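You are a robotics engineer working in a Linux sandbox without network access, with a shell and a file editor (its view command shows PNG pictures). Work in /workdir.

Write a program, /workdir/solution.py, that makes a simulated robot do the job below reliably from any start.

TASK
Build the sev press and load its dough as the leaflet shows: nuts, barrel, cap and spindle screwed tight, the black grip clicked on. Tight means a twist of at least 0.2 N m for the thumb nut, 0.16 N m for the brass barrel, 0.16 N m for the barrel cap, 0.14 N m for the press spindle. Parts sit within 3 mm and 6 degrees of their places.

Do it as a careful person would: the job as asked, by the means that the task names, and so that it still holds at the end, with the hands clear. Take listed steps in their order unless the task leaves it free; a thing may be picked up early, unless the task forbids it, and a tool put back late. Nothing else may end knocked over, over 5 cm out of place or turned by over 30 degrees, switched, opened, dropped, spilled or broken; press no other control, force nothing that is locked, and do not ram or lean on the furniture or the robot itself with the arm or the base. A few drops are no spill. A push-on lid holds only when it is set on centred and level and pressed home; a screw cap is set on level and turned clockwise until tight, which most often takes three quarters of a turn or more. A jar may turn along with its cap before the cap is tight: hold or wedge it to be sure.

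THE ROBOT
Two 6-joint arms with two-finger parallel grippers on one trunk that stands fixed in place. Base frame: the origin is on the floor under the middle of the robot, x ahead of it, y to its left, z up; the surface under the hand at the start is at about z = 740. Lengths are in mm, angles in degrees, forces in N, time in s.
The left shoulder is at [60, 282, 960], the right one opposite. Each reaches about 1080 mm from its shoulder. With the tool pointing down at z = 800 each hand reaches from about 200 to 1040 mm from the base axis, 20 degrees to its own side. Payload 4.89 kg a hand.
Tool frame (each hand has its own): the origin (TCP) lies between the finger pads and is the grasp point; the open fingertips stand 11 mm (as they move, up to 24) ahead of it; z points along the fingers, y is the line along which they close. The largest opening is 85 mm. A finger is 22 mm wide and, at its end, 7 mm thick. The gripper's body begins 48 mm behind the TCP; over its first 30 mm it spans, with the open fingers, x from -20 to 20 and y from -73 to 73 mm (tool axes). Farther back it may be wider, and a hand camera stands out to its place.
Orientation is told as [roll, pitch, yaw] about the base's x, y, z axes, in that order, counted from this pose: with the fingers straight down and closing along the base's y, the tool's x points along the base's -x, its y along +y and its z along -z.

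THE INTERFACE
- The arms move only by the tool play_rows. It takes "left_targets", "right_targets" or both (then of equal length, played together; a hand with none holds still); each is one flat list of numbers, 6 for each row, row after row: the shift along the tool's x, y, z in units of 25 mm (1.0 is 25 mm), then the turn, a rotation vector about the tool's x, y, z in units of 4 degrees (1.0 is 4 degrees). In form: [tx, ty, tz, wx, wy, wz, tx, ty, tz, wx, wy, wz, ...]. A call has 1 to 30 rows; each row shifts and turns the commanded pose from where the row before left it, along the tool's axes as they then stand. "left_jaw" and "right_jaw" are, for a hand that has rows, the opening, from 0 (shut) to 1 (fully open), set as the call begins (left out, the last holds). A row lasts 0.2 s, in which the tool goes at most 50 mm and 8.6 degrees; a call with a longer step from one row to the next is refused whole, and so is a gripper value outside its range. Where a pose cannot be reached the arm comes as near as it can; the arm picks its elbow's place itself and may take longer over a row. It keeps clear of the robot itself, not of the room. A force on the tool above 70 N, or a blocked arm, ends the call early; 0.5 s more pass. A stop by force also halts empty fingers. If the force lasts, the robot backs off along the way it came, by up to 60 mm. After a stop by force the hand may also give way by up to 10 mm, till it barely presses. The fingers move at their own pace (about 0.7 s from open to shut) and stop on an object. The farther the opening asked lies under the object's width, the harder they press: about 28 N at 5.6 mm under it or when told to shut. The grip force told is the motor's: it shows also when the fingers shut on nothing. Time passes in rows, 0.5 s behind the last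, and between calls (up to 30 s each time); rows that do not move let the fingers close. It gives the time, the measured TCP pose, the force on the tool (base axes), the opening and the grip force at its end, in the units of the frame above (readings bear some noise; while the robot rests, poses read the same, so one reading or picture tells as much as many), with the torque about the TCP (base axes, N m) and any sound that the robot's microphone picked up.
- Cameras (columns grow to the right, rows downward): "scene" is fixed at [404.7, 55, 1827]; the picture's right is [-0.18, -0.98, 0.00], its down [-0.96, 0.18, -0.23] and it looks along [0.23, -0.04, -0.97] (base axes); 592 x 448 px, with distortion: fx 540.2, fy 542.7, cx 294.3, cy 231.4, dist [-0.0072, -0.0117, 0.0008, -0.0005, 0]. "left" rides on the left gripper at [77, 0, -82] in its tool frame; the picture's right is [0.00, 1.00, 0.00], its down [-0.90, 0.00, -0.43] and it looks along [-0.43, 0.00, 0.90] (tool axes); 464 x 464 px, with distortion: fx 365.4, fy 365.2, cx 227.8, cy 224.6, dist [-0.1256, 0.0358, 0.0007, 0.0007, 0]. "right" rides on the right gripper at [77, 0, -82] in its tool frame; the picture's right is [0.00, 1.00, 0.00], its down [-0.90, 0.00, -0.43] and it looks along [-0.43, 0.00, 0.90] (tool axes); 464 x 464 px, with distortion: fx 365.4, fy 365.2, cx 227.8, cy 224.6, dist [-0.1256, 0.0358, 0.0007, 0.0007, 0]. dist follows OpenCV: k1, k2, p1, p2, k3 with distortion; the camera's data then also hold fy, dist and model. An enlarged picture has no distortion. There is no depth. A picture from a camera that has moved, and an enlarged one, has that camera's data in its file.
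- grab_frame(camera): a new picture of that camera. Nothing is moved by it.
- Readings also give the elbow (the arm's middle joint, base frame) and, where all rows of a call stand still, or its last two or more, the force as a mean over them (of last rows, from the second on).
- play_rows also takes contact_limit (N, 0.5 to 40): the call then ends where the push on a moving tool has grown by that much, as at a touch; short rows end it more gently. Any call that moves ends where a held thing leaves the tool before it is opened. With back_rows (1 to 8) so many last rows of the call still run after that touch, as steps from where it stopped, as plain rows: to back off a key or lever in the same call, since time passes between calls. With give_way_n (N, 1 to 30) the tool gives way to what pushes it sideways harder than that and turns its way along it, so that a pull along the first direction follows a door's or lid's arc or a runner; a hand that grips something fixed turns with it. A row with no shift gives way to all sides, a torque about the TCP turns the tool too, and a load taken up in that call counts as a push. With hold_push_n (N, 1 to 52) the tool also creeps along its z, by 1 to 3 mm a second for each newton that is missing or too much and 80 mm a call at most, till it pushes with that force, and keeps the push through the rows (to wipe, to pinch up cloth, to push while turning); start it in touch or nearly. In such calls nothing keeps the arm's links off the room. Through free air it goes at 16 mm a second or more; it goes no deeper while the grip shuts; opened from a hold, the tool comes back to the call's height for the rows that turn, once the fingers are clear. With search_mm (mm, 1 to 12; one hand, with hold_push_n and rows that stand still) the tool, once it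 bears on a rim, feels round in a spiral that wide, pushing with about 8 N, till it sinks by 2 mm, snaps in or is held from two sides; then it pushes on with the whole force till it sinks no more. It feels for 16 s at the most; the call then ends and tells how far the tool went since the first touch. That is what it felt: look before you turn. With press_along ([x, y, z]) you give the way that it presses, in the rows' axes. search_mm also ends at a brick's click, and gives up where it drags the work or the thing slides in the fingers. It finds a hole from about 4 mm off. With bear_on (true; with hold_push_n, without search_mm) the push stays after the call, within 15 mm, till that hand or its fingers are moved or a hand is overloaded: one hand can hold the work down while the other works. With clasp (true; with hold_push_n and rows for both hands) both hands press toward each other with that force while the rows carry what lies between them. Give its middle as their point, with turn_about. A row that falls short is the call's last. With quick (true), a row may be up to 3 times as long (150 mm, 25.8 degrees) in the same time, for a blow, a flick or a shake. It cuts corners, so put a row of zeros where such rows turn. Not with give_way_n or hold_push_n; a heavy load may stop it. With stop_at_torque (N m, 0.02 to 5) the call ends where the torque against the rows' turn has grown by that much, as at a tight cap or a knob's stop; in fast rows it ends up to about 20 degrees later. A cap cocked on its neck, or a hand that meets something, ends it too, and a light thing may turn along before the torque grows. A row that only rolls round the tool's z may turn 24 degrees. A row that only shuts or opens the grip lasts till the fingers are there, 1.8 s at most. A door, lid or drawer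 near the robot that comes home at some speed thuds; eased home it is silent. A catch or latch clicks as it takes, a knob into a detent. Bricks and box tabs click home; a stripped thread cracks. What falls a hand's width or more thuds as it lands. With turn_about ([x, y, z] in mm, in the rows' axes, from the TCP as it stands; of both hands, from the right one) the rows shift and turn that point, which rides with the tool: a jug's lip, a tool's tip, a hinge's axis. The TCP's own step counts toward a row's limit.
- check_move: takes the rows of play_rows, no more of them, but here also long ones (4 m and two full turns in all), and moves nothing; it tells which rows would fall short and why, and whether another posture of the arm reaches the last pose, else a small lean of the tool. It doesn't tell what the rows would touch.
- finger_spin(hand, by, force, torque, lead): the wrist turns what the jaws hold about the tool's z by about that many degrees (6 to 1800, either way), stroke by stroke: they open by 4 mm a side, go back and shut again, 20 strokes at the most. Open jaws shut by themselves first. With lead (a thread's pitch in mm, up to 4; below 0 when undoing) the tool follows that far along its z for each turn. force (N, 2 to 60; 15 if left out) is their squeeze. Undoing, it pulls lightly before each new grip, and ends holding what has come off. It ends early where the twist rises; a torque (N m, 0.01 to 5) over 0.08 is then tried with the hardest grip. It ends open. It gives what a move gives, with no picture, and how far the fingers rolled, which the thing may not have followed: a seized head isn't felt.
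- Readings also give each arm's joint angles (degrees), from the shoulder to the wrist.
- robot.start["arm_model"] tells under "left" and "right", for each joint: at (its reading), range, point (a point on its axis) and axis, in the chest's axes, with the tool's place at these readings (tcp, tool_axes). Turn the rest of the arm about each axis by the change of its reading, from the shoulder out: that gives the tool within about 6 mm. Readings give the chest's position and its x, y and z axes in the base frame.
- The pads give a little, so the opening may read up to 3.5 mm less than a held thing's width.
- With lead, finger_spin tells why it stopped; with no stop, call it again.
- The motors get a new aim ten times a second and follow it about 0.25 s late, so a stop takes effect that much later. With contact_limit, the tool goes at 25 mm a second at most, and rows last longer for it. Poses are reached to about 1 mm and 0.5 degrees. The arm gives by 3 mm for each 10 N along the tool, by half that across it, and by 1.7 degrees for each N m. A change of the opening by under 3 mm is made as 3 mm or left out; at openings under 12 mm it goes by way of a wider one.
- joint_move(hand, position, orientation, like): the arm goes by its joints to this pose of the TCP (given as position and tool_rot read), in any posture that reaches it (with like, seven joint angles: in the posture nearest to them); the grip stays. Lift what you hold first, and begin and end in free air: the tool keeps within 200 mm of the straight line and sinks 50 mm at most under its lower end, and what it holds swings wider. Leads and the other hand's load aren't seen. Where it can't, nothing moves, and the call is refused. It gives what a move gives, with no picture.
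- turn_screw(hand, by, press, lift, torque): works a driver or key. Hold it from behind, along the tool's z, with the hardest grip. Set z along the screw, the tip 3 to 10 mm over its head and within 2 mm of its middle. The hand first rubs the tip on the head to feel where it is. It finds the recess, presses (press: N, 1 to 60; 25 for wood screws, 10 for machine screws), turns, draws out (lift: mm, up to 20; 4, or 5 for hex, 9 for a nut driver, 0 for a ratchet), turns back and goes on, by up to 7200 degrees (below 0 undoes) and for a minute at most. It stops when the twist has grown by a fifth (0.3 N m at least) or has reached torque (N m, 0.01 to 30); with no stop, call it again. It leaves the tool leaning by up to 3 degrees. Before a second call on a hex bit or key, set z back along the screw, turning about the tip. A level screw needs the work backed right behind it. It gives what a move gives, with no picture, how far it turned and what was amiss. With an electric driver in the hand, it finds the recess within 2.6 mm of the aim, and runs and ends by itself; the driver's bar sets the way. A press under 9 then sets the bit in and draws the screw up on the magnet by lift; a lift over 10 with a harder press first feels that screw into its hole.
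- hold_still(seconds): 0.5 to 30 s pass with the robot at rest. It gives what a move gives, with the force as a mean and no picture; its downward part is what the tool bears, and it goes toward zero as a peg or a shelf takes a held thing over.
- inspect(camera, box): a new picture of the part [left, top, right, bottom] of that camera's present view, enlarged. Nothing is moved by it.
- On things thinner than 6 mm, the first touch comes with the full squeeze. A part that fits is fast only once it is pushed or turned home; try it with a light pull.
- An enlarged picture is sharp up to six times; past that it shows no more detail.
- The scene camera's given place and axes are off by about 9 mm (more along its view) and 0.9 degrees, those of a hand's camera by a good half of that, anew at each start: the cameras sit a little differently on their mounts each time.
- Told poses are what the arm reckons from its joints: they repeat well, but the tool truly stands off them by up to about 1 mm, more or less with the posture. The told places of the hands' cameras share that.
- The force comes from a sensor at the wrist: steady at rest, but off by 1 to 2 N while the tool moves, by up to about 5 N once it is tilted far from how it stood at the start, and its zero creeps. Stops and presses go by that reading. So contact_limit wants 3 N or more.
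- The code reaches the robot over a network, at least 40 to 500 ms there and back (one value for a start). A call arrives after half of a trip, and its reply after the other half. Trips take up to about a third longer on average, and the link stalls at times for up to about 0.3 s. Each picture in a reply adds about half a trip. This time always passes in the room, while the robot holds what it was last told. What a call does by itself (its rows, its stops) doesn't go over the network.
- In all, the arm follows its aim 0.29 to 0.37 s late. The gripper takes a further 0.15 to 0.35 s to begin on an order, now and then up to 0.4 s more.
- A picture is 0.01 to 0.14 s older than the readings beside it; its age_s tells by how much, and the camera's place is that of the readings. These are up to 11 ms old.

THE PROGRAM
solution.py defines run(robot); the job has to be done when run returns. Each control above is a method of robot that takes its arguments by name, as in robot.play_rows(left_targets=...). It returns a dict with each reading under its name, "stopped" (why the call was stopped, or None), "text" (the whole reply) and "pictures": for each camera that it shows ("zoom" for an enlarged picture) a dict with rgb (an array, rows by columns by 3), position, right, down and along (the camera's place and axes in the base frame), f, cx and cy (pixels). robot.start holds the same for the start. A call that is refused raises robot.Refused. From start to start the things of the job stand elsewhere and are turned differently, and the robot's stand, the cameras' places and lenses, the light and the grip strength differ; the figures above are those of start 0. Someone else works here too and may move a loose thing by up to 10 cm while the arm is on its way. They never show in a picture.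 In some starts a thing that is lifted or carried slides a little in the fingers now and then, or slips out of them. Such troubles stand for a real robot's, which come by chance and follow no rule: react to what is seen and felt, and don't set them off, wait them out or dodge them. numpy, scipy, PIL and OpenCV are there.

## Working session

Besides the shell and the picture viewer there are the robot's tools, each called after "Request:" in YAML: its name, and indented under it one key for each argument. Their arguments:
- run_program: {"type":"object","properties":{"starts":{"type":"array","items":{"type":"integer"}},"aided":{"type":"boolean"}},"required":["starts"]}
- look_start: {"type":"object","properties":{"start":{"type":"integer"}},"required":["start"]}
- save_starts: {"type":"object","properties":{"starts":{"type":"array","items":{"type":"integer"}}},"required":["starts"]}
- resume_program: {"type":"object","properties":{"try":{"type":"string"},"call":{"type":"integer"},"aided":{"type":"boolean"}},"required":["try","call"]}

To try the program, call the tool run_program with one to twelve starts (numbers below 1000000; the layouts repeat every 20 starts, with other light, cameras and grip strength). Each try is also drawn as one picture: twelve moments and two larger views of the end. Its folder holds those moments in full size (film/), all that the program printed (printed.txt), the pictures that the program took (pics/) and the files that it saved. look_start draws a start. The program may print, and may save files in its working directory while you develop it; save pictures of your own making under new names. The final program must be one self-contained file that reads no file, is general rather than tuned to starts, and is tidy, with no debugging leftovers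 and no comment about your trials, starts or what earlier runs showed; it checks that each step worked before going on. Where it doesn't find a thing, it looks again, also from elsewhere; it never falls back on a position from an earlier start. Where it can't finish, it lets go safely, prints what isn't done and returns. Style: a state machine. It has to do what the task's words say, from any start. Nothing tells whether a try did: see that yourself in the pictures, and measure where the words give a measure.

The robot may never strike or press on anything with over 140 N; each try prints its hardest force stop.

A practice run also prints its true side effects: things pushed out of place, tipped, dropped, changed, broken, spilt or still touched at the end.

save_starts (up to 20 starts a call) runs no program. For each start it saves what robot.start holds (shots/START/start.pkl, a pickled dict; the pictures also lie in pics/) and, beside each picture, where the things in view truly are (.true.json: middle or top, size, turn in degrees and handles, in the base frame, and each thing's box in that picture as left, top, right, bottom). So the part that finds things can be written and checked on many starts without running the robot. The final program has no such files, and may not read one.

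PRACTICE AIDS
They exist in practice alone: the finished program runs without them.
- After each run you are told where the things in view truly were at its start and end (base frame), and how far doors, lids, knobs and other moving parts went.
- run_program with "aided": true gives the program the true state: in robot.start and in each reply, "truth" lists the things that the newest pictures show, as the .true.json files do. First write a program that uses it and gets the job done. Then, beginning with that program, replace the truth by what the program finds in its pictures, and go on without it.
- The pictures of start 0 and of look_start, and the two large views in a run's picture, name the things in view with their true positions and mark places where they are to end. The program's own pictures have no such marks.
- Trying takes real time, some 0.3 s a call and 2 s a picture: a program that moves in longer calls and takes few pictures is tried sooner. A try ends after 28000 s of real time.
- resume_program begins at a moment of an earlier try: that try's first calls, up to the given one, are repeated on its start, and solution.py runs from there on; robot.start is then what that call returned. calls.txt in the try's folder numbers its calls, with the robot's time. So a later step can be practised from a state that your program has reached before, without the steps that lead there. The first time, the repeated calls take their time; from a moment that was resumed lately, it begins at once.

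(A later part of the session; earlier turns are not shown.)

```bash
cd /workdir && cat src/c_vision.py src/d_arm.py
```

```text
# ---------------------------------------------------------------- pictures

def edge_tensor(image, shown=...):
    """For each pixel, the edge's strength (0 to 1), and that times the cosine and sine of twice its angle."""
    gx, gy = cv2.Sobel(image, -1, 1, 0) / 8, cv2.Sobel(image, -1, 0, 1) / 8
    energy = (gx * gx + gy * gy).sum(2)
    floor = (0.006 + 2.5 * math.sqrt(np.median(energy[shown]))) ** 2
    return np.array([energy, (gx * gx - gy * gy).sum(2), 2 * (gx * gy).sum(2)]) / (energy + floor)


class View:
    """An undistorted picture of a hand camera, with the hand's pose and opening."""

    def __init__(self, picture, arm):
        axes = Rotation.from_matrix(np.c_[picture["right"], picture["down"], picture["along"]])
        self.told = Pose(picture["position"], axes.as_matrix())
        self.camera = self.told.nudged(arm.mount)
        self.hand, self.tool, self.fingers = arm.name, arm.pose, finger_blocks(arm.opening)
        self.f, self.centre = picture["f"], np.array([picture["cx"], picture["cy"]]) - 0.5
        self.rgb = np.asarray(picture["rgb"])
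        self.size = np.array(self.rgb.shape[1::-1])
        self.image = cv2.GaussianBlur(np.sqrt(self.rgb.astype(np.float32) / 255), (0, 0), 0.8)
        grain = np.median(np.linalg.norm(self.image[:, 2:] - self.image[:, :-2], axis=2)) / 2
        self.faint = 0.004 + 2 * grain
        self.edge_maps = {}

    def project(self, points):
        seen = self.camera.local(points)
        return self.f * seen[..., :2] / np.maximum(seen[..., 2:], 1) + self.centre

    def scale(self, point):
        """Pixels to the millimetre at that point."""
        return self.f / max(self.camera.local(point)[2], 1)

    def shows(self, points, margin=4):
        pixels = self.project(points)
        shown = (pixels > margin).all(1) & (pixels < self.size - 1 - margin).all(1)
        local, eye = self.tool.local(points), self.tool.local(self.camera.p)
        for finger in self.fingers:
            shown &= ~finger.hides(local, eye)
        return shown

    def outline(self, shape, pose, occluders=(), coarseness=1.0):
        """The visible outline: its points on the thing, their pixels and their normals."""
        points, tangents = shape.outline(pose.local(self.camera.p), coarseness)
        world = pose.apply(points)
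        shown = self.shows(world)
        for item in occluders:
            shown &= ~item.hides(world, self.camera.p)
        pixels = self.project(world[shown])
        along = self.project(pose.apply(points + 0.1 * tangents)[shown]) - pixels
        normals = along[:, ::-1] * [1, -1] / np.maximum(np.linalg.norm(along, axis=1), 1e-9)[:, None]
        return points[shown], pixels, normals

    def nearest_edges(self, pixels, normals, spread):
        """Along each normal, the offset and the strength (0 to 1) of the likeliest edge."""
        reach = int(min(40, 2.5 * spread + 3))
        steps = np.arange(-reach, reach + 1.0)
        profile = 0
        for aside in (-2, 0, 2):
            line = (pixels + aside * normals[:, ::-1] * [1, -1])[:, None] + normals[:, None] * steps[:, None]
            profile = profile + cv2.remap(self.image, line.astype(np.float32), None, cv2.INTER_LINEAR,
                                          borderMode=cv2.BORDER_REPLICATE)
        slope = np.linalg.norm(profile[:, 2:] - profile[:, :-2], axis=2) / 6
        before, here, after, steps = slope[:, :-2], slope[:, 1:-1], slope[:, 2:], steps[2:-2]
        strength = ((here >= before) & (here > after)) * here ** 2 / (here ** 2 + self.faint ** 2)
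        merit = strength * (here + 1e-9) ** 0.25 * np.exp(-0.5 * (steps / spread) ** 2)
        best = np.arange(len(pixels)), merit.argmax(1)
        bend = np.minimum(before[best] - 2 * here[best] + after[best], -1e-9)
        fraction = np.clip(0.5 * (before[best] - after[best]) / bend, -0.5, 0.5)
        return steps[best[1]] + fraction, strength[best]

    def edge_map(self, shrink, border):
        """For eight directions of the normal, how much each pixel looks like such an edge."""
        if shrink not in self.edge_maps:
            small = cv2.resize(self.image, None, fx=1 / shrink, fy=1 / shrink, interpolation=cv2.INTER_AREA)
            _, cosine, sine = edge_tensor(small)
            maps = [np.maximum(cosine * math.cos(a) + sine * math.sin(a), -0.3) for a in np.arange(8) * math.pi / 4]
            self.edge_maps[shrink] = np.array([cv2.GaussianBlur(m, (0, 0), 0.7) for m in maps])
        if (shrink, border) not in self.edge_maps:
            self.edge_maps[shrink, border] = np.pad(self.edge_maps[shrink], ((0, 0), (border, border + 1),
                                                                             (border, border + 1)))
        return self.edge_maps[shrink, border]

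    def shift_scores(self, shape, pose, reach, cell, occluders=()):
        """How well the outline meets edges when shifted in the picture by up to reach (mm)."""
        scale = self.scale(pose.p)
        shrink = max(1, round(scale * cell))
        border = 4 * math.ceil(reach * scale / shrink / 4)
        _, pixels, normals = self.outline(shape, pose, occluders, 1.7)
        direction = np.round(np.arctan2(normals[:, 1], normals[:, 0]) * 8 / math.pi).astype(int) % 8
        column, row = np.round((pixels + 0.5) / shrink - 0.5).astype(int).T
        windows = sliding_window_view(self.edge_map(shrink, border), (2 * border + 1,) * 2, axis=(1, 2))
        return windows[direction, row, column].sum(0), len(pixels), shrink


def search(shape, views, guesses, shifts, cell=1.0, occluders=()):
    """For each guessed pose, the best of the given shifts. Returns (score, pose), best first."""
    results = []
    reach = np.linalg.norm(shifts, axis=1).max()
    for guess in guesses:
        middle = guess.apply(shape.middle)
        total, count = 0, 10
        for view in views:
            scores, points, shrink = view.shift_scores(shape, guess, reach, cell, occluders)
            moved = (view.project(middle + shifts) - view.project(middle)) / shrink + len(scores) // 2
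            column, row = np.clip(np.round(moved).astype(int), 0, len(scores) - 1).T
            total, count = total + scores[row, column], count + points
        best = int(np.argmax(total))
        results.append((total[best] / count, guess.moved(shifts[best])))
    return sorted(results, key=lambda result: -result[0])


def shift_grid(across, up, step):
    ticks = np.arange(-int(across / step), int(across / step) + 1) * step
    heights = np.arange(-int(up / step / 1.5), int(up / step / 1.5) + 1) * step * 1.5
    grid = np.stack(np.meshgrid(ticks, ticks, heights), -1).reshape(-1, 3)
    return grid[np.hypot(grid[:, 0], grid[:, 1]) <= across]


FREE = (20, 20, 20, 30, 30, 30)


def fit(shape, views, pose, spreads=(1.5, 1.0, 0.7, 0.5, 0.3, 0.3), prior=None, leeway=FREE, axes=None,
        occluders=(), mount=None):
    """Draws the outline onto the edges in the views and returns the fitted item.

    leeway says how far (mm, degrees) the thing may be from the prior pose, along the given axes or else its
    own. With mount, the camera's offset on its hand is fitted too and updated in place. Each view may shift
    a little by itself, as the arm stands slightly off its told pose.
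    """
    prior = prior or pose
    size = 12 + 2 * len(views)
    slack = np.zeros((len(views), 2))
    weights = np.diag(1 / np.r_[leeway[:3], np.radians(leeway[3:]), [5] * 3, [0.009] * 3,
                                [0.3 if len(views) > 1 else 1e-3] * (size - 12)])
    if axes is not None:
        weights[:6, :6] = weights[:6, :6] @ np.kron(np.eye(2), axes.T @ prior.R)
    stiffness = weights.T @ weights
    for spread in spreads:
        normal, pull = stiffness.copy(), np.zeros(size)
        matched, count = np.zeros(4), np.zeros(4)  # for edges that face each of four ways
        for k, view in enumerate(views):
            if mount is not None:
                view.camera = view.told.nudged(mount)
            points, pixels, normals = view.outline(shape, pose, occluders)
            if len(points) == 0:
                continue
            scale = view.scale(pose.p)
            offset, strength = view.nearest_edges(pixels - slack[k] * scale, normals, max(1.0, spread * scale))
            weight = strength / (1 + (offset / max(1.0, 0.8 * spread * scale)) ** 2) ** 2
            seen = view.camera.local(pose.apply(points))
            rate = np.c_[normals, -(normals * seen[:, :2]).sum(1) / seen[:, 2]] * (view.f / seen[:, 2:])
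            own = rate @ view.camera.R.T @ pose.R
            jacobian = np.zeros((len(points), size))
            jacobian[:, :6] = np.c_[own, np.cross(points, own)]
            if mount is not None:
                jacobian[:, 6:12] = -np.c_[rate, np.cross(seen, rate)]
            jacobian[:, 12 + 2 * k:14 + 2 * k] = -rate[:, :2]
            noise = max(1.0, 0.3 * scale) ** 2
            normal += jacobian.T @ (jacobian * weight[:, None]) / noise
            pull += jacobian.T @ (weight * offset) / noise
            facing = np.arctan2(normals[:, 1], normals[:, 0]) - math.radians(bearing(view.camera.R[:, 0]))
            share = np.cos(facing[:, None] - np.arange(4) * math.pi / 4) ** 4 / 1.5
            matched += (strength * np.exp(-0.5 * (offset / max(0.8, 0.35 * scale)) ** 2)) @ share
            count += share.sum(0)
        away = prior.inverse() @ pose
        pull -= stiffness @ np.r_[away.p, np.radians(rotvec(away.R)), np.zeros(6) if mount is None else mount,
                                  slack.ravel()]
        step = np.linalg.solve(normal, pull)
        pose = pose.nudged(step[:6])
        slack += step[12:].reshape(-1, 2)
        if mount is not None:
            mount += step[6:12]
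    shares = matched / (count + 6)
    return Item(shape, pose, (shares.mean() + shares.min()) / 2, (matched - 0.35 * count).sum())


def best_fit(shape, views, guesses, shifts, cell=1.0, keep=4, occluders=(), **options):
    """Searches round the guesses, fits the best few and returns the best of those."""
    starts = search(shape, views, guesses, shifts, cell, occluders)[:keep]
    return max((fit(shape, views, pose, occluders=occluders, **options) for _, pose in starts),
               key=lambda item: item.support)


# ---------------------------------------------------------------- arms

UPPER_ARM, FOREARM, WRIST_ASIDE, WRIST_AHEAD, TOOL_LENGTH = 425.0, 392.2, 133.5, 100.0, 242.0
CAMERA_AT, CAMERA_LOOKS = np.array([77.0, 0.0, -81.0]), unit([-0.43, 0.0, 0.903])
FULL_OPENING, SPIN_LIMIT = 85.0, 166.0
ROW_SHIFT, ROW_TURN, ROW_ROLL, MOST_ROWS = 48.0, 8.4, 23.8, 30
STILL = np.zeros(6)


class Setback(Exception):
    """A step did not go as it should; the state machine decides what to do about it."""


class Posture:
    """The arm's swing about its column, and the wrist's nod, lean and spin (degrees)."""

    def __init__(self, angles, joints, margin):
        self.angles, self.joints, self.margin = np.array(angles), joints, margin

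    @property
    def spin(self):
        return self.angles[3]


def wrist_rotation(angles):
    swung, nod, lean, spin = angles
    return turn(EZ, swung) @ turn(EY, nod) @ turn(EX, lean) @ turn(EZ, spin) @ TOOL_DOWN


def rolls(degrees, rate=ROW_ROLL):
    """Rows that turn the tool about its own axis; clockwise, seen from behind it, if positive."""
    count = math.ceil(abs(degrees) / rate)
    return [np.array([0, 0, 0, 0, 0, degrees / count]) for _ in range(count)]


class Arm:
    def __init__(self, robot, name, readings):
        self.robot, self.name, self.readings = robot, name, readings
        self.side = 1 if name == "left" else -1
        model = robot.start["arm_model"][name]
        self.column = np.array(model["point"][0]) + robot.start["chest position"]
        self.lens = robot.start["pictures"][name]
        self.mount = np.zeros(6)
        self.load = None  # the item in the fingers, its pose given in the tool's frame
        self.heard = ""

    # What the arm knows of itself

    def reading(self, key):
        return self.readings[f"{self.name}_{key}"]

    @property
    def pose(self):
        angles = Rotation.from_euler("xyz", self.reading("tool_rot"), degrees=True)
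        return Pose(self.reading("position"), angles.as_matrix() @ TOOL_DOWN)

    @property
    def opening(self):
        return self.reading("gripper_width")

    @property
    def spin(self):
        return self.posture(self.pose).spin

    @property
    def twist(self):
        """The torque against a clockwise turn, seen from above."""
        return self.reading("ft_torque")[2]

    @property
    def holding(self):
        return self.opening > 3 and self.reading("gripper_force") > 0.6

    @property
    def held(self):
        return Item(self.load.shape, self.pose @ self.load.pose)

    def posture(self, pose):
        """The arm's posture at that pose; its margin is negative where the pose is out of reach."""
        wrist = pose.p - TOOL_LENGTH * pose.axis - self.column
        out = max(math.hypot(wrist[0], wrist[1]), WRIST_ASIDE + 1)
        swung = bearing(wrist) + self.side * math.degrees(math.asin(WRIST_ASIDE / out))
        local = turn(EZ, -swung) @ pose.R @ TOOL_DOWN
        nod = math.atan2(local[0, 2], local[2, 2])
        lean = -math.degrees(math.asin(np.clip(local[1, 2], -1, 1)))
        spin = math.degrees(math.atan2(local[1, 0], local[1, 1]))
        joint = wrist - WRIST_AHEAD * (heading(swung) * math.cos(nod) - EZ * math.sin(nod))
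        stretch = math.hypot(joint @ heading(swung), joint[2])
        margin = min(UPPER_ARM + FOREARM - 6 - stretch, stretch - 190, out - WRIST_ASIDE - 60, 72 - abs(lean),
                     50 - math.degrees(nod), math.degrees(nod) + 90, 50 if abs(spin) < SPIN_LIMIT + 3 else -1)
        joint = self.column + joint
        return Posture((swung, math.degrees(nod), lean, spin),
                       np.array([joint, joint + self.side * WRIST_ASIDE * heading(swung - 90)]), margin)

    def spun(self, pose, spin):
        """That pose, turned about the tool's axis till the wrist stands at that spin."""
        return Pose(pose.p, wrist_rotation([*self.posture(pose).angles[:3], spin]))

    def line(self, start, goal, shift=ROW_SHIFT):
        """Poses from start to goal, one a row. The TCP goes straight; spin that is left over comes last."""
        a, b = self.posture(start).angles, self.posture(goal).angles
        count = max(1, math.ceil(np.linalg.norm(goal.p - start.p) / shift))
        steady = np.clip(a[3] - (b[0] - a[0]), -SPIN_LIMIT, SPIN_LIMIT)
        left_over = b[3] - steady - np.clip(b[3] - steady, -7 * count, 7 * count)
        b[3] -= left_over
        while True:
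            poses = [Pose(start.p + t * (goal.p - start.p), wrist_rotation(a + t * (b - a)))
                     for t in np.arange(1, count + 1) / count]
            most = max(np.linalg.norm(rotvec(p.R.T @ q.R)) for p, q in zip([start] + poses, poses))
            if most <= ROW_TURN:
                break
            count = max(count + 1, int(count * most / ROW_TURN))
        for row in rolls(-left_over):
            poses.append(poses[-1] @ Pose(R=turn(EZ, row[5])))
        return poses

    # Moving

    def call(self, control, **arguments):
        reply = getattr(self.robot, control)(**arguments)
        self.readings.update(reply)
        self.heard += str(reply.get("heard", ""))
        return reply

    def targets(self, rows):
        """Rows of (shift in mm, turn in degrees) as the robot takes them."""
        return {f"{self.name}_targets": (np.array(rows) / ([25] * 3 + [4] * 3)).round(5).ravel().tolist()}

    def play(self, rows, opening=None, **options):
        """Plays the rows. Returns why they were stopped, or None."""
        if opening is not None:
            options[f"{self.name}_jaw"] = float(np.clip(opening / FULL_OPENING, 0, 1))
        for first in range(0, len(rows), MOST_ROWS):
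            stopped = self.call("play_rows", **self.targets(rows[first:first + MOST_ROWS]), **options)["stopped"]
            if stopped:
                return stopped
        return None

    def rows_through(self, poses):
        steps = [a.inverse() @ b for a, b in zip([self.pose] + poses, poses)]
        return [np.r_[step.p, rotvec(step.R)] for step in steps]

    def follow(self, poses, opening=None, **options):
        return self.play(self.rows_through(poses), opening, **options)

    def move(self, goal, opening=None, shift=ROW_SHIFT, **options):
        return self.follow(self.line(self.pose, goal, shift), opening, **options)

    def creep(self, goal, slack=2.5, limit=4.0):
        """Goes straight and slowly, the last bit slowest, and stops at a touch. Returns the way that is left."""
        left = np.inf
        while left > slack:
            way = goal.p - self.pose.p
            length = np.linalg.norm(way)
            marks = np.r_[np.arange(0, min(length, 6), 1.5), np.arange(6, length - 0.5, 4.5)][::-1]
            stopped = self.follow([goal.moved(-mark * unit(way)) for mark in marks], contact_limit=limit)
            left = (goal.p - self.pose.p) @ unit(way)
            if not stopped or length - left < 1.5 or self.load and not self.holding:
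                break
        return left

    def settle(self, goal, within=0.5):
        """Moves to a pose close by and takes out what the arm falls short of it."""
        for _ in range(3):
            miss = self.pose.inverse() @ goal
            if np.linalg.norm(miss.p) < within and np.linalg.norm(rotvec(miss.R)) < within:
                break
            if self.move(goal, shift=15):
                break

    def set_jaws(self, opening):
        """Drives the fingers till they are at that opening or press on something."""
        for _ in range(4):
            self.play([STILL], opening)
            pressing = self.opening > opening and self.reading("gripper_force") > 8
            if pressing or abs(self.opening - opening) < 2.5:
                break

    def let_go(self, room):
        """Opens the fingers by that much."""
        opening = min(self.opening + room, FULL_OPENING)
        self.set_jaws(opening)
        if self.opening < opening - 4:
            raise Setback("the fingers do not open")
        self.load = None

    # Looking

    def look(self, point=None, radius=0.0):
        """A picture of the whole view, or enlarged round a ball at that point."""
        rows, columns = self.lens["rgb"].shape[:2]
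        box = [0, 0, columns, rows]
        if point is not None:
            camera = self.pose @ Pose(CAMERA_AT, np.c_[EY, np.cross(CAMERA_LOOKS, EY), CAMERA_LOOKS])
            seen = camera.nudged(self.mount).local(point)
            slant = seen[:2] / max(seen[2], 1)
            pixel = self.lens["f"] * slant * (1 + self.lens["dist"][0] * min(slant @ slant, 0.6))
            half = np.clip(1.1 * self.lens["f"] * radius / max(seen[2], 1), 42, min(rows, columns) / 2)
            middle = np.clip(pixel + [self.lens["cx"], self.lens["cy"]], half, [columns - half, rows - half])
            box = [int(round(v)) for v in (*(middle - half), *(middle + half))]
        return View(self.robot.inspect(camera=self.name, box=box)["pictures"]["zoom"], self)


def move_together(goals):
    """Moves both arms at once, each to its goal, in free air."""
    plans = {arm: arm.rows_through(arm.line(arm.pose, goal)) for arm, goal in goals.items()}
    count = max(map(len, plans.values()))
    for first in range(0, count, MOST_ROWS):
        targets = {}
        for arm, rows in plans.items():
            targets.update(arm.targets((rows + [STILL] * (count - len(rows)))[first:first + MOST_ROWS]))
        next(iter(plans)).call("play_rows", **targets)
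```

```bash
cd /workdir && cat src/e_survey.py src/f_world.py src/g_calib.py
```

```text
# ---------------------------------------------------------------- finding things

TABLE_HEIGHT = 740.0


def in_the_way(items, point):
    """Those of the items that may hide a part at that point from a camera."""
    return [item for item in items if item.gap(point) < 70 and item.shape not in (BOARD, RAILS, LEAFLET, WALL)]


def attitudes(shape):
    """The ways a loose thing may rest, in groups from the likeliest to the rarest."""
    if shape.period:
        step = 6 if shape.reach > 50 else 10
        return [[turn(EZ, yaw) for yaw in range(0, shape.period, step)]]

    def leaning(tilts, step):
        return [turn(EZ, yaw) @ turn(EY, tilt) for tilt in tilts for yaw in range(0, 360, step)]

    if shape is SPINDLE:
        return [[np.eye(3)] + leaning((76, 90), 10)]
    on_side = leaning((90,), 15) if shape.can_lie else []
    return [[np.eye(3), turn(EY, 180)], leaning((20,), 45) + on_side, leaning((45, 160), 30)]


def wobbles(pose, shape, tilt, first=0):
    """The pose leaning by that much to each side about the thing's middle."""
    middle = pose.apply(shape.middle)
    turns = [turn(heading(first + side), tilt) for side in range(0, 360, 60)]
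    return [Pose(middle - R @ pose.R @ shape.middle, R @ pose.R) for R in turns]


def polish(item, views, convincing, occluders=(), cell=1.0):
    """Fits again from poses round the item's, for as long as that gives a better fit."""
    shape, tilts = item.shape, [4, 9, 16]
    for attempt in range(7):
        if item.score > convincing or not tilts:
            break
        tilt = tilts.pop(0)
        guesses = wobbles(item.pose, shape, tilt, 23 * attempt)
        guesses += [item.pose @ Pose(R=turn(EZ, yaw)) for yaw in range(4, shape.period, 4)]
        starts = search(shape, views, guesses, shift_grid(5, 6, cell), cell, occluders)[:4]
        rivals = [fit(shape, views, pose, occluders=occluders) for _, pose in starts]
        rivals.append(fit(shape, views, item.pose, (tilt / 4, tilt / 5, 1, 0.7, 0.5, 0.3, 0.3), occluders=occluders))
        rival = max(rivals, key=lambda rival: rival.support)
        if rival.support > item.support + 3 and rival.lowest > TABLE_HEIGHT - 6:
            item, tilts = rival, [4, 9, 16]
    return item


def identify(shape, views, spot, radius, floor, convincing, occluders=(), starts=3, cell=1.3):
    """The pose of a thing that rests near the spot, its lowest point near the floor's height."""
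    best = Item(shape, Pose(spot), 0.0, -np.inf)
    for group in attitudes(shape):
        guesses = []
        for R in group:
            middle = R @ shape.middle
            guesses.append(Pose([spot[0] - middle[0], spot[1] - middle[1], floor - (shape.cloud @ R[2]).min()], R))
        found = search(shape, views, guesses, shift_grid(radius, 9, cell), cell, occluders)[:starts]
        guesses = [guess for _, pose in found[:3] for guess in wobbles(pose, shape, 9)]
        for _, start in found + search(shape, views, guesses, shift_grid(6, 6, cell), cell, occluders)[:starts]:
            item = fit(shape, views, start, (2, 1.5, 1, 0.7, 0.5, 0.3), occluders=occluders)
            if item.support > best.support and item.lowest > TABLE_HEIGHT - 6:
                best = item
        if best.score > convincing:
            break
    return best


def recognise(item, views, occluders):
    """The exact pose, from close views, of a part that is known roughly."""
    floor = TABLE_HEIGHT + 7 if item.lowest < TABLE_HEIGHT + 22 else item.lowest
    convincing = 0.62 if item.shape in (CRADLE, SPINDLE) else 0.7
    rivals = [best_fit(item.shape, views, [item.pose], shift_grid(6, 6, 1.0), occluders=occluders),
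              identify(item.shape, views, item.middle, 14, floor, convincing, occluders, 8)]
    return polish(max(rivals, key=lambda rival: rival.support), views, convincing, occluders)


class TopView:
    """The table seen from straight above, put together from several views. Bare table has colour 1."""
    CELL = 2.0

    def __init__(self, views, known=()):
        self.views, self.known = views, []
        xs, ys = np.arange(290, 1010, self.CELL), np.arange(-600, 720, self.CELL)
        self.points = np.stack(np.broadcast_arrays(xs[:, None], ys, TABLE_HEIGHT + 12), -1)
        self.shown = np.zeros((len(views), *self.points.shape[:2]), bool)
        self.edges = np.zeros((len(views), 3, *self.points.shape[:2]), np.float32)
        layers = np.ma.masked_all((len(views), *self.points.shape), np.float32)
        for view, layer, shown, edges in zip(views, layers, self.shown, self.edges):
            pixels = view.project(self.points).astype(np.float32)
            shown |= ((pixels > 0) & (pixels < view.size)).all(-1)
            shown[shown] = view.shows(self.points[shown])
            shown &= cv2.erode(shown.astype(np.uint8), np.ones((11, 11))) > 0
            image = cv2.remap(view.image, pixels, None, cv2.INTER_LINEAR)
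            edges[:], colours = edge_tensor(image, shown), image[shown]
            low, high = np.percentile(colours.sum(1), (55, 90))
            layer[shown] = colours / np.median(colours[(colours.sum(1) >= low) & (colours.sum(1) <= high)], axis=0)
        self.unexplained = self.shown.copy()
        self.free = self.shown.any(0)
        self.colours = np.ma.median(layers, axis=0).filled(1).astype(np.float32)
        red, green, blue = np.moveaxis(self.colours, -1, 0)
        self.light = self.colours.mean(-1)
        self.maps = {"gold": np.clip((green - blue - 0.07) / 0.12, 0, 1),
                     "red": np.clip((red - green - 0.17) / 0.1, 0, 1) * (green - blue < 0.1),
                     "blue": np.clip((blue - red - 0.15) / 0.1, 0, 1)}
        self.plain = 1 - np.max(list(self.maps.values()), axis=0)
        self.maps["wood"] = np.clip((0.88 - self.light) / 0.1, 0, 1) * (red > blue) * self.plain
        self.on_board = np.zeros_like(self.free)
        for item in known:
            self.explain(item)

    def views_of(self, point, count=4):
        """The nearest views that show that point."""
        shown = [view for view in self.views if view.shows(np.array([point]), 20)[0]]
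        return sorted(shown, key=lambda view: np.linalg.norm(view.camera.p - point))[:count]

    def hull(self, points, margin):
        """The cells within the margin of the points' hull."""
        cells = np.clip((points[:, :2] - self.points[0, 0, :2]) / self.CELL, -2000, 2000)
        corners = cv2.convexHull(np.round(cells[:, ::-1]).astype(np.int32))
        mask = cv2.fillConvexPoly(np.zeros(self.free.shape, np.uint8), corners, 1)
        cv2.polylines(mask, [corners], True, 1, round(2 * margin / self.CELL))
        return mask > 0

    def explain(self, item):
        """Takes a known thing out of each view. A board stays, as things lie on it."""
        self.known.append(item)
        if item.shape is BOARD:
            self.on_board |= self.hull(item.cloud, 1)
            return
        for view, unexplained in zip(self.views, self.unexplained):
            eye = view.camera.p
            for cloud in item.shape.clouds:
                rays = item.pose.apply(cloud) - eye
                reach = (eye[2] - self.points[0, 0, 2]) / np.maximum(-rays[:, 2:], 10)
                unexplained &= ~self.hull(eye + reach * rays, 4)

    def colour_map(self, colour, radius=20.0):
        """How much each cell looks like a thing of that colour that is not known yet."""
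        votes = self.unexplained.sum(0)
        if colour == "pale":  # pale things show only by edges that face all ways
            edges = (self.edges * self.edges[:, :1] * self.unexplained[:, None]).sum(0) / np.maximum(votes, 2)
            strength, cosine, sine = (cv2.GaussianBlur(m * self.plain, (0, 0), radius / 5) for m in edges)
            looks = 3 * np.maximum(strength - 1.15 * np.hypot(cosine, sine), 0)
        elif colour == "black":
            wood = np.median(self.light[self.on_board & self.free]) if (self.on_board & self.free).any() else 1.0
            level = np.where(self.on_board, wood, 1.0)
            ground = level * cv2.medianBlur(np.clip(self.light / level * 128, 0, 255).astype(np.uint8), 51) / 128
            looks = np.clip((0.85 - self.light / ground) / 0.15, 0, 1) * self.plain
        else:
            looks = self.maps[colour]
        return (looks * self.free * (2 * votes > self.shown.sum(0))).astype(np.float32)

    def peaks(self, colour, radius, count, corners=False):
        """The middles of the patches that most look like a disc, or a square, of that colour."""
        reach = int((radius + 14) * (1.3 if corners else 1) / self.CELL)
        x, y = np.mgrid[-reach:reach + 1, -reach:reach + 1] * self.CELL
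        sizes = [np.hypot(x, y)]
        if corners:
            sizes = [np.maximum(abs(x * c + y * s), abs(y * c - x * s)) for c, s, _ in map(heading, range(-20, 21, 5))]
        looks, response = self.colour_map(colour, radius), 0
        for size in sizes:
            patch, ring = size < radius, (size > radius + 6) & (size < radius + 14)
            kernel = (patch / patch.sum() - 0.8 * ring / ring.sum()).astype(np.float32)
            response = np.maximum(response, cv2.filter2D(looks, -1, kernel, borderType=cv2.BORDER_CONSTANT))
        for _ in range(count):
            best = np.unravel_index(response.argmax(), response.shape)
            if response[best] < 0.02:
                return
            if self.views_of(self.points[best]):
                yield self.points[best]
            apart = 2 * radius if corners else radius + 12
            response[np.linalg.norm(self.points - self.points[best], axis=-1) < apart] = 0

    def find_press(self, shape, last=None):
        """The press as far as it is built: where it was last seen, or else wherever its base shows."""
        level = (20, 20, 8, 1, 1, 30)
        if last and self.views_of(last.p):
            press = best_fit(shape, self.views_of(last.p), [last], shift_grid(8, 0, 1.0), 1.5, leeway=level)
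            if press.score > 0.4:
                return press
        for spot in self.peaks("red", 78, 1):
            guesses = [Pose([*spot[:2], TABLE_HEIGHT + up], R) for R in attitudes(shape)[0] for up in (-8, 0, 8)]
            press = best_fit(shape, self.views_of(spot, 1), guesses, shift_grid(20, 0, 1.0), 1.5, leeway=level)
            if press.score > 0.35:
                return press
        raise Setback("the press base is not in sight")

    def find_furniture(self):
        """The boards with what is fixed on them, and the leaflet behind them."""
        boards, fittings = [], []
        for spot in self.peaks("wood", 133, 2, corners=True):
            views = self.views_of(spot)
            guesses = [Pose([*spot[:2], TABLE_HEIGHT], turn(EZ, yaw)) for yaw in range(-20, 21, 2)]
            board = best_fit(BOARD, views, guesses, shift_grid(20, 0, 2), 2.5, 2, spreads=(4, 3, 2, 1, 1),
                             leeway=(20, 20, 0.1, 0.05, 0.05, 30))
            if board.score > 0.25:
                boards.append(board)
                options = [(*search(shape, views, [board.pose], shift_grid(3, 0, 1))[0], shape)
                           for shape in (HOLDER, RAILS)]
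                _, pose, shape = max(options, key=lambda option: option[0])
                fittings.append(Item(shape, pose))
        if not boards:
            return []
        foot = np.mean([board.pose.p for board in boards], axis=0) + 158 * EX
        guesses = [Pose(foot, turn(EZ, yaw) @ turn(EY, 30)) for yaw in range(-8, 9, 2)]
        views = self.views_of(foot + 150 * EY, 2) + self.views_of(foot - 150 * EY, 2)
        leaflet = search(LEAFLET, views, guesses, shift_grid(24, 0, 2), 2.0, boards)[0][1]
        return boards + fittings + [Item(LEAFLET, leaflet), Item(WALL, Pose(foot + 185 * EX))]

    def find_cloths(self):
        coloured = (np.maximum(self.colour_map("gold"), self.colour_map("blue")) > 0.5).astype(np.uint8)
        _, labels, sizes, _ = cv2.connectedComponentsWithStats(cv2.morphologyEx(coloured, cv2.MORPH_OPEN,
                                                                                np.ones((3, 3))))
        border = cv2.erode(self.free.astype(np.uint8), np.ones((5, 5)), borderValue=0) == 0
        least = np.where(np.isin(labels, labels[border]), 1500, 8000)
        cloths = (labels > 0) & (sizes[labels, cv2.CC_STAT_AREA] * self.CELL ** 2 > least) & ~self.on_board
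        heaps = Heaps(self, cloths)
        self.free &= heaps.field > 14
        return heaps

    def find_part(self, shape, unlike):
        """The likeliest loose part of that shape, away from the spots that it is known not to be at."""
        best, merit = None, 0.3
        radius = {"pale": shape.reach, "red": 34}.get(shape.colour, shape.solids[0].radius)
        spots = list(self.peaks(shape.colour, min(radius, 38), 6))
        if shape is SPINDLE:
            spots = [item.pose.apply(HOLDER.core) for item in self.known if item.shape is HOLDER] + spots
        for rank, spot in enumerate(spots):
            views = self.views_of(spot)
            if len(views) < 2:
                continue
            near = in_the_way(self.known, spot)
            item = identify(shape, views, spot, 8 + 0.5 * shape.reach, TABLE_HEIGHT + 7, 0.62, near)
            ruled_out = any(np.linalg.norm(item.middle - point) < 12 for point in unlike) or any(
                item.overlaps(other) for other in near if other.shape is not HOLDER)
            if not ruled_out and item.score - 0.025 * rank > merit:
                best, merit = item, item.score - 0.025 * rank
                if best.score > 0.5:
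                    break
        if best:
            self.explain(best)
        return best

    def find_parts(self, shapes, unlike):
        """Finds the listed loose parts, the most telling ones first. unlike lists finds that proved wrong."""
        order = sorted(shapes, key=lambda shape: (shape.colour == "pale", -shape.solids[0].radius))
        found = [self.find_part(shape, [item.middle for item in unlike if item.shape is shape]) for shape in order]
        return [item for item in found if item]


class Heaps:
    """Soft things that lie about on the table, as an obstacle."""
    HEIGHT = 40.0
    shape = None

    def __init__(self, top_view, mask):
        self.corner, self.cell = top_view.points[0, 0, :2], top_view.CELL
        self.field = np.minimum(cv2.distanceTransform((~mask).astype(np.uint8), cv2.DIST_L2, 3), 1e3) * self.cell

    def distance(self, points):
        cells = np.clip(((points[..., :2] - self.corner) / self.cell).astype(int), 0, np.array(self.field.shape) - 1)
        return np.maximum(self.field[cells[..., 0], cells[..., 1]], points[..., 2] - TABLE_HEIGHT - self.HEIGHT)


# ---------------------------------------------------------------- the room, and ways through it

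BODY_BALLS = np.array([(0, y, -66, 24) for y in (-52, -26, 0, 26, 52)]
                      + [(0, 0, z, 46) for z in range(-115, -290, -29)]
                      + [(83, 0, -96, 29), (55, 0, -108, 16), (-45, 0, -103, 29)], float)
JOINT_RADIUS, FREE_AIR = 62.0, 12.0
OVER_ALL_PARTS = TABLE_HEIGHT + 76  # no loose part reaches higher, wherever it may have been moved


@functools.lru_cache(maxsize=None)
def hand_balls(opening):
    """The hand as balls (x, y, z, radius) in the tool's frame."""
    blocks = finger_blocks(opening)
    points = np.vstack([block.surface(4 if k % 3 == 0 else 9) for k, block in enumerate(blocks)])
    return np.vstack([np.c_[points, np.zeros(len(points))], BODY_BALLS])


class World:
    """What is known of the things on the table."""

    def __init__(self):
        self.press = Item(BASE, None)  # all that is built so far, as one thing
        self.built = [(BASE, np.zeros(3))]  # each of its parts, and where that sits in the base's frame
        self.loose, self.furniture, self.cloths = [], [], None

    @property
    def fitted(self):
        return [Item(shape, self.press.pose @ Pose(at)) for shape, at in self.built]

    @property
    def things(self):
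        return self.fitted + self.loose + self.furniture

    def add_to_press(self, shape, at):
        self.built.append((shape, at))
        solids = [solid.shifted(offset) for part, offset in self.built for solid in part.solids]
        self.press = Item(Shape("press", "red", solids, 3.0, 360), self.press.pose)

    def around(self, part):
        return in_the_way([item for item in self.things if item is not part], part.middle)

    def gap(self, points, radii, but=None, floor=TABLE_HEIGHT):
        """The least distance from these balls to anything, up to a little over FREE_AIR."""
        least = min((points[:, 2] - radii).min() - floor, 2 * FREE_AIR)
        if self.cloths:
            least = min(least, max((self.cloths.distance(points) - radii).min(), 1.0))
        for item in self.things:
            close = item.gap(points) - radii < least
            if item is not but and close.any():
                least = min(least, (item.distance(points[close]) - radii[close]).min())
        return least

    def clearance(self, arm, poses, opening, load=None, but=None, floor=TABLE_HEIGHT):
        """How near the hand comes to anything at these poses; negative also if one is out of reach."""
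        postures = [arm.posture(pose) for pose in poses]
        if min(posture.margin for posture in postures) < 0:
            return -100.0
        balls = hand_balls(round(opening))
        if load is not None:
            points = load.cloud[::3]
            balls = np.vstack([balls, np.c_[points, np.zeros(len(points))]])
        points = [pose.apply(balls[:, :3]) for pose in poses] + [posture.joints for posture in postures]
        radii = np.r_[np.tile(balls[:, 3], len(poses)), [JOINT_RADIUS] * 2 * len(poses)]
        return self.gap(np.vstack(points), radii, but, floor)

    def route(self, arm, start, goal, opening, shift):
        """Poses that lead to the goal: straight if that is free, else up, across and down."""
        def clearance(a, b):
            far = np.linalg.norm((b.p - a.p)[:2]) > 115
            return self.clearance(arm, [a] + arm.line(a, b, 14), opening, arm.load,
                                  floor=OVER_ALL_PARTS if far else TABLE_HEIGHT)

        def raised(pose, height, drawn_in):
            inward = unit((arm.column - pose.p) * [1, 1, 0]) * drawn_in
            return Pose([*(pose.p + inward)[:2], max(height, pose.p[2])], pose.R)

        if clearance(start, goal) >= FREE_AIR:
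            return arm.line(start, goal, shift)
        leaving, arriving = (min(clearance(pose, pose), FREE_AIR) - 3 for pose in (start, goal))
        for drawn_in in (0, 25, 60, 110):
            for height in np.arange(min(start.p[2], goal.p[2]) + 15, TABLE_HEIGHT + 400, 20):
                up, down = raised(start, height, drawn_in), raised(goal, height, drawn_in)
                if (clearance(up, down) >= FREE_AIR and clearance(start, up) >= leaving
                        and clearance(down, goal) >= max(arriving, -5)):
                    legs = [arm.line(a, b, shift) for a, b in ((start, up), (up, down), (down, goal)) if not a.same(b)]
                    return [pose for leg in legs for pose in leg + leg[-1:]]  # a pause keeps each corner sharp
        raise Setback("there is no free way for the hand")

    def travel(self, arm, goal, opening=None, first=()):
        """Goes through the first poses, then by a free way to the goal."""
        start = first[-1] if first else arm.pose
        poses = self.route(arm, start, goal, max(arm.opening, opening or 0), 36 if arm.load else ROW_SHIFT)
        stopped = arm.follow([*first, *first[-1:], *poses], opening)
        if stopped:
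            raise Setback(f"a move was stopped ({stopped})")

    def viewpoints(self, arm, point, height, spins):
        """Poses above the point from which the camera sees it, at as many of these spins as are free."""
        best = []
        outward = unit((point - arm.column) * [1, 1, 0])
        for lift, drawn_in, lean in ((0, 0, 0), (30, 0, 0), (0, 25, 12), (40, 35, 12), (70, 50, 20), (110, 70, 25)):
            pose = Pose(point + (height + lift) * EZ - drawn_in * outward,
                        turn(np.cross(outward, EZ), lean) @ TOOL_DOWN)
            poses = [arm.spun(pose, spin) for spin in spins]
            poses = [pose for pose in poses if arm.posture(pose).margin > 8
                     and self.clearance(arm, [pose], FULL_OPENING, floor=OVER_ALL_PARTS) >= FREE_AIR]
            if len(poses) == len(spins):
                return poses
            best = max(best, poses, key=len)
        if not best:
            raise Setback("there is no place to look from")
        return best

    def free_spots(self, arms, radius):
        """Places on the bare table that both hands reach, with that much room; the handiest first."""
        spots = np.array([(x, y, TABLE_HEIGHT + 5) for x in range(380, 700, 20) for y in range(-300, 460, 20)])
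        obstacles = self.things + ([self.cloths] if self.cloths else [])
        room = np.min([thing.distance(spots) for thing in obstacles], axis=0) - radius
        merit = np.minimum(room, 80) - 0.25 * np.linalg.norm(spots - self.press.pose.p, axis=1)
        return [spots[k] - 5 * EZ for k in np.argsort(-merit) if room[k] > 25
                and all(arm.posture(Pose(spots[k] + 120 * EZ, TOOL_DOWN)).margin > 30 for arm in arms)]


# ---------------------------------------------------------------- taking the first pictures

def survey_views(arms, attempt):
    """Pictures of the whole table, both hands going side by side. Each attempt looks from other places."""
    aside, height, yaw = ((0, 430, 0), (-45, 370, 20), (45, 370, -20))[attempt % 3]
    views, R, rows = [], tool_rotation(yaw, 12), (370, 480, 600, 730)
    for x, y in [(x, 170) for x in rows] + [(x, 430) for x in rows[::-1]]:
        eyes = {arm: np.array([x, y + aside - 500 * (arm.side < 0), TABLE_HEIGHT + height]) for arm in arms}
        move_together({arm: Pose(eye - R @ CAMERA_AT, R) for arm, eye in eyes.items()})
        views += [arm.look() for arm in arms]
    return views


def calibration_views(world, arm):
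    """Pictures of the base from several sides, slants and distances."""
    middle = world.press.middle
    poses = world.viewpoints(arm, middle, 135, (100, 0, -100))
    outward = bearing(middle - arm.column)
    for aside, pitch, distance in ((-40, -22, 230), (25, 16, 300)):
        for back in (0, 30, 60, 90):
            R = tool_rotation(outward + aside, pitch)
            pose = Pose(middle - back * heading(outward) - R @ (CAMERA_AT + distance * CAMERA_LOOKS), R)
            clearance = world.clearance(arm, [pose], FULL_OPENING, floor=OVER_ALL_PARTS)
            if arm.posture(pose).margin > 8 and clearance >= FREE_AIR:
                poses.append(pose)
                break
    views = []
    for pose in poses:
        world.travel(arm, pose, FULL_OPENING)
        views.append(arm.look(middle, 105))
    return views


def calibrate(views, guess):
    """Finds how the camera sits on its hand. Returns that offset and the base as this hand sees it."""
    guesses = [guess @ Pose(height * EZ, turn(EZ, yaw)) for yaw in (-2, 2) for height in range(-15, 16, 3)]
    seen = [best_fit(BASE, [view], guesses, shift_grid(26, 0, 1.0), 1.2, 2, leeway=(20, 20, 20, 1, 1, 30))
            for view in views]
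    weights = np.repeat([item.score ** 2 for item in seen], 3)[:, None]
    system = np.vstack([np.c_[np.eye(3), -view.told.R] for view in views]) * weights
    prior = np.diag([0, 0, 0.1, 0.02, 0.02, 0.02])
    places = np.concatenate([item.pose.p - guess.p for item in seen]) * weights[:, 0]
    solved = np.linalg.lstsq(np.vstack([system, prior]), np.r_[places, np.zeros(6)], rcond=None)[0]
    R = turn(EZ, bearing(max(seen, key=lambda item: item.score).pose.R[:, 0]))
    pose, results = Pose(guess.p + solved[:3], R), []
    for spreads in ((3, 2, 1.5, 1), (1.5, 1.5, 1, 1), (1, 1, 0.7, 0.7)):
        mount = np.r_[solved[3:], np.zeros(3)]
        base = fit(BASE, views, pose, spreads + (0.7, 0.5, 0.4, 0.3, 0.3), Pose([*pose.p[:2], TABLE_HEIGHT], R),
                   (20, 20, 1.0, 0.2, 0.2, 30), mount=mount)
        results.append((mount, base))
    return max(results, key=lambda result: result[1].score)
```

```bash
cd /workdir && cat src/h_plan.py
```

```text
# ---------------------------------------------------------------- the leaflet's steps, and plans for them

Thread = collections.namedtuple("Thread", "pitch length tight")
Band = collections.namedtuple("Band", "width height depth")  # where the pads take a part, and how deep at best
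Grasp = collections.namedtuple("Grasp", "arm pose hold band opening")


class Step:
    """A part to fit. Heights are those of its foot over the table: home is where it ends, entry where it
    first meets its seat. lean is how far the hand may lean from its axis, drop how far it may slide home."""

    def __init__(self, shape, seat, home, entry, at=(0, 0, 0), lean=0, drop=0.0, thread=None):
        self.shape, self.seat, self.home, self.entry, self.at = shape, seat, home, entry, np.array(at, float)
        self.lean, self.drop, self.thread = lean, drop, thread
        self.rest = home + (thread.length if thread else 1.0 if shape is GRIP else 0.0)  # when only set on


STEPS = [
    Step(DISH, BASE, 12, 16, drop=3),
    *[Step(SLEEVE, BASE, 12, 68, at, lean=60, drop=30) for at in STUDS],
    Step(CRADLE, BASE, 54, 68, drop=3),
    *[Step(NUT, BASE, 62, 68, at, thread=Thread(1.25, 6, 0.2)) for at in STUDS],
    Step(DIE, CRADLE, 62, 68, drop=3),
    Step(BARREL, CRADLE, 63, 74, thread=Thread(3, 6, 0.16)),
    Step(DOUGH, BARREL, 65, 128.5, drop=47),
    Step(PISTON, BARREL, 103, 128.5, drop=19),
    Step(CAP, BARREL, 121.5, 128.5, thread=Thread(3, 6.5, 0.16)),
    Step(SPINDLE, CAP, 126, 143.5, lean=65, thread=Thread(4, 14, 0.14)),
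    Step(GRIP, SPINDLE, 184, 194, lean=10)]

BANDS = {
    DISH: [Band(74, 18, 6)], SLEEVE: [Band(18, 33, 9), Band(18, 21, 9)],
    CRADLE: [Band(68, 5, 3.3), Band(56, 11.6, 2.4)], NUT: [Band(25.8, 9.5, 5)], DIE: [Band(48.8, 9.5, 2.6)],
    BARREL: [Band(49.4, 48, 10), Band(49.4, 34, 10)], DOUGH: [Band(38, 30, 6), Band(38, 19, 9)],
    PISTON: [Band(41, 16.5, 4), Band(41, 11, 6)], CAP: [Band(58, 7, 5), Band(25, 17, 4)],
    SPINDLE: [Band(25.4, 51.5, 5), Band(10, 32, 5), Band(10, 63.5, 4), Band(10, 16, 5)], GRIP: [Band(55, 19, 8)]}
APPROACH, RELEASE_ROOM = 35.0, 9.0


def cheapest(options, further_cost):
    """Of (cost, option) pairs, the option that costs least in all; None if all cost infinitely much."""
    best, least = None, np.inf
    for cost, option in sorted(options, key=lambda pair: pair[0]):
        if cost > least - 0.7:
            break
        total = cost + further_cost(option)
        if total < least:
            best, least = option, total
    return best


def posture_cost(arm, pose, spin):
    posture = arm.posture(pose)
    if posture.margin < 4:
        return np.inf
    return max(30 - posture.margin, 0) / 8 + abs(posture.spin - spin) / 120 + max(abs(posture.spin) - 150, 0) / 5


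def backed_off(pose, distance):
    return pose.moved(-distance * pose.axis)


def coaxial_pose(shape, foot):
    """The tool straight over an upright part, ready to take it."""
    band = BANDS[shape][0]
    return Pose(foot + (band.height - band.depth + fingertip_lead(band.width)) * EZ, TOOL_DOWN)


def stances(item):
    """The poses that fit what was seen: a round part has no yaw, and some have no right end."""
    shape, axis = item.shape, item.pose.axis
    if shape.period:
        return [item.pose]
    axes = [end for end in (axis, -axis) if end[2] > -0.4] if shape in REVERSIBLE else [axis]
    return [Pose(item.middle - end * shape.height / 2, turn(EZ, bearing(end)) @ turn(EY, angle_between(end, EZ)))
            for end in axes]


def plan_grasp(world, arm, item, end_tilt, most_lean, usable):
    """The best grasp that lets the part be put down at that tilt, and that usable(load, band) accepts."""
    options, verdicts, spin = [], {}, arm.spin
    leans = [lean for lean in range(-150, 151, 10) if abs(abs(lean) - end_tilt) <= most_lean]
    for pose, lean, side in itertools.product(stances(item), leans, range(0, 360, 15)):
        R = turn(EZ, side) @ turn(EY, lean) @ TOOL_DOWN
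        tool = Pose(item.middle + 10 * EZ, pose.R @ R)
        if tool.tilt < 122 or abs(tool.R[2, 1]) > 0.55:
            continue
        cost = 0.003 * ((180 - tool.tilt) ** 2 + (abs(lean) - end_tilt) ** 2) + posture_cost(arm, tool, spin)
        for rank, band in enumerate(BANDS[item.shape] if np.isfinite(cost) else []):
            depths = [band.depth] + [depth for depth in (6, 3, 1) if depth < band.depth - 1 and abs(lean) < 25 * depth + 30]
            for depth, aside, room in itertools.product(depths, (0, -4, 4) if lean else (0,), (14, 8)):
                hold = Pose([aside, 0, fingertip_lead(band.width) - depth]) @ Pose(band.height * EZ, R).inverse()
                grasp = Grasp(arm, pose, hold, band, min(band.width + room, FULL_OPENING))
                off_balance = 0.15 * abs(band.height - item.shape.core[2]) if abs(lean) > 20 else 0
                options.append((cost + 4 * rank + (band.depth - depth) + 0.3 * abs(aside) + (14 - room) / 3
                                + off_balance * (item.shape is DOUGH),
                                (grasp, (band, lean, depth, aside, side * (item.shape is CRADLE)))))

    def further_cost(option):
        grasp, kind = option
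        if verdicts.get(kind) is False:
            return np.inf
        tool = grasp.pose @ grasp.hold.inverse()
        shut = world.clearance(arm, [tool], grasp.band.width, but=item)
        if shut < 0.4:
            return np.inf
        wide = world.clearance(arm, [backed_off(tool, back) for back in (0, 10, 22, APPROACH)], grasp.opening)
        if wide < 0.8:
            return np.inf
        if kind not in verdicts:
            verdicts[kind] = bool(usable(Item(item.shape, grasp.hold), grasp.band))
        return 2 * max(5 - wide, 0) + 3 * max(1.5 - shut, 0) if verdicts[kind] else np.inf

    best = cheapest(options, further_cost)
    return best and best[0]


def least_lift(world, arm, tool, width, most):
    """How far above that pose the hand has to stop, to hold and to open. None if that is more than most."""
    def gap(lift):
        return min(world.clearance(arm, [tool.moved(lift * EZ)], opening)
                   for opening in (width, min(width + RELEASE_ROOM, FULL_OPENING)))

    lift, room = most, gap(most)
    if room < 0.4:
        return None
    while lift > 0:
        lower = max(lift - max(room - 0.5, 0.5), 0)
        room = gap(lower)
        if room < 0.4:
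            break
        lift = lower
    return lift


def hover_height(world, step):
    """From here the camera sees past the part in the hand to its seat."""
    return max(step.entry + min(12 + 1.2 * step.shape.radius, 42), world.press.shape.height + 20)


def first_turn(load):
    """How far a part is turned to start its thread; a leaning hand has less room for that."""
    return 90 if load.pose.tilt > 170 else 45


def reaches(arm, point):
    return arm.posture(arm.spun(Pose(point + 70 * EZ, TOOL_DOWN), 0)).margin > 8


def can_finish(world, arm, step):
    """Whether the hand reaches straight down on the part from above its seat."""
    above = coaxial_pose(step.shape, world.press.pose.apply(step.at + hover_height(world, step) * EZ))
    return arm.posture(arm.spun(above, 0)).margin > 6


def plan_fitting(world, arm, step, load, width):
    """The tool's pose with the held part over its seat, or None if this hand cannot fit it so."""
    if not can_finish(world, arm, step):
        return None
    foot, hover, spin = world.press.pose.apply(step.at + step.rest * EZ), hover_height(world, step), arm.spin
    options = []
    for yaw in range(0, 360, 120 if step.shape is CRADLE else 15):
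        turns = np.linspace(0, first_turn(load), 4) if step.thread else [0]
        tools = [Pose(foot, turn(EZ, yaw - turned) @ world.press.pose.R) @ load.pose.inverse() for turned in turns]
        above = tools[0].moved((hover - step.rest) * EZ)
        spins = [arm.posture(tool).spin for tool in tools]
        if np.ptp(spins) < 180:
            options.append((posture_cost(arm, above, spin), (above, tools)))

    def further_cost(option):
        above, tools = option
        lift = least_lift(world, arm, tools[0], width, step.drop)
        if lift is None or world.clearance(arm, [above], width) < FREE_AIR:
            return np.inf
        poses = [tool.moved(lift * EZ) for tool in tools]
        poses += [backed_off(poses[-1], back) for back in (15, APPROACH)]
        room = world.clearance(arm, poses, min(width + RELEASE_ROOM, FULL_OPENING))
        return 0.2 * lift + 0.6 * max(5 - room, 0) * (lift < 1) if room > 0.4 else np.inf

    best = cheapest([option for option in options if np.isfinite(option[0])], further_cost)
    return best and best[0]


def resting_tilts(shape):
    """The tilts at which a part may be set down, the more useful first."""
    return [79] if shape is SPINDLE else [0, 90] if shape.can_lie else [0]


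def plan_setting_down(world, arm, spots, load, width, tilt):
    """The tool's pose that sets the held part on a free spot at that tilt, or None."""
    pitch = min(np.arange(-62, 63.0), key=lambda pitch: 0.05 * abs(pitch) + abs(
        angle_between(tool_rotation(0, pitch) @ load.pose.axis, EZ) - tilt))
    options, spin = [], arm.spin
    for (rank, spot), yaw in itertools.product(enumerate(spots[:8:2]), range(0, 360, 30)):
        tool = Pose(R=tool_rotation(yaw, pitch))
        part = Item(load.shape, tool @ load.pose)
        tool = tool.moved(spot - [*part.middle[:2], part.lowest])
        if abs(part.pose.tilt - tilt) < 6:
            options.append((rank + posture_cost(arm, tool.moved(20 * EZ), spin), tool))

    def further_cost(tool):
        lift = least_lift(world, arm, tool, width, 2.5)
        free = lift is not None and world.clearance(arm, [tool.moved(40 * EZ)], FULL_OPENING) > FREE_AIR
        return lift if free else np.inf

    return cheapest([option for option in options if np.isfinite(option[0])], further_cost)
```

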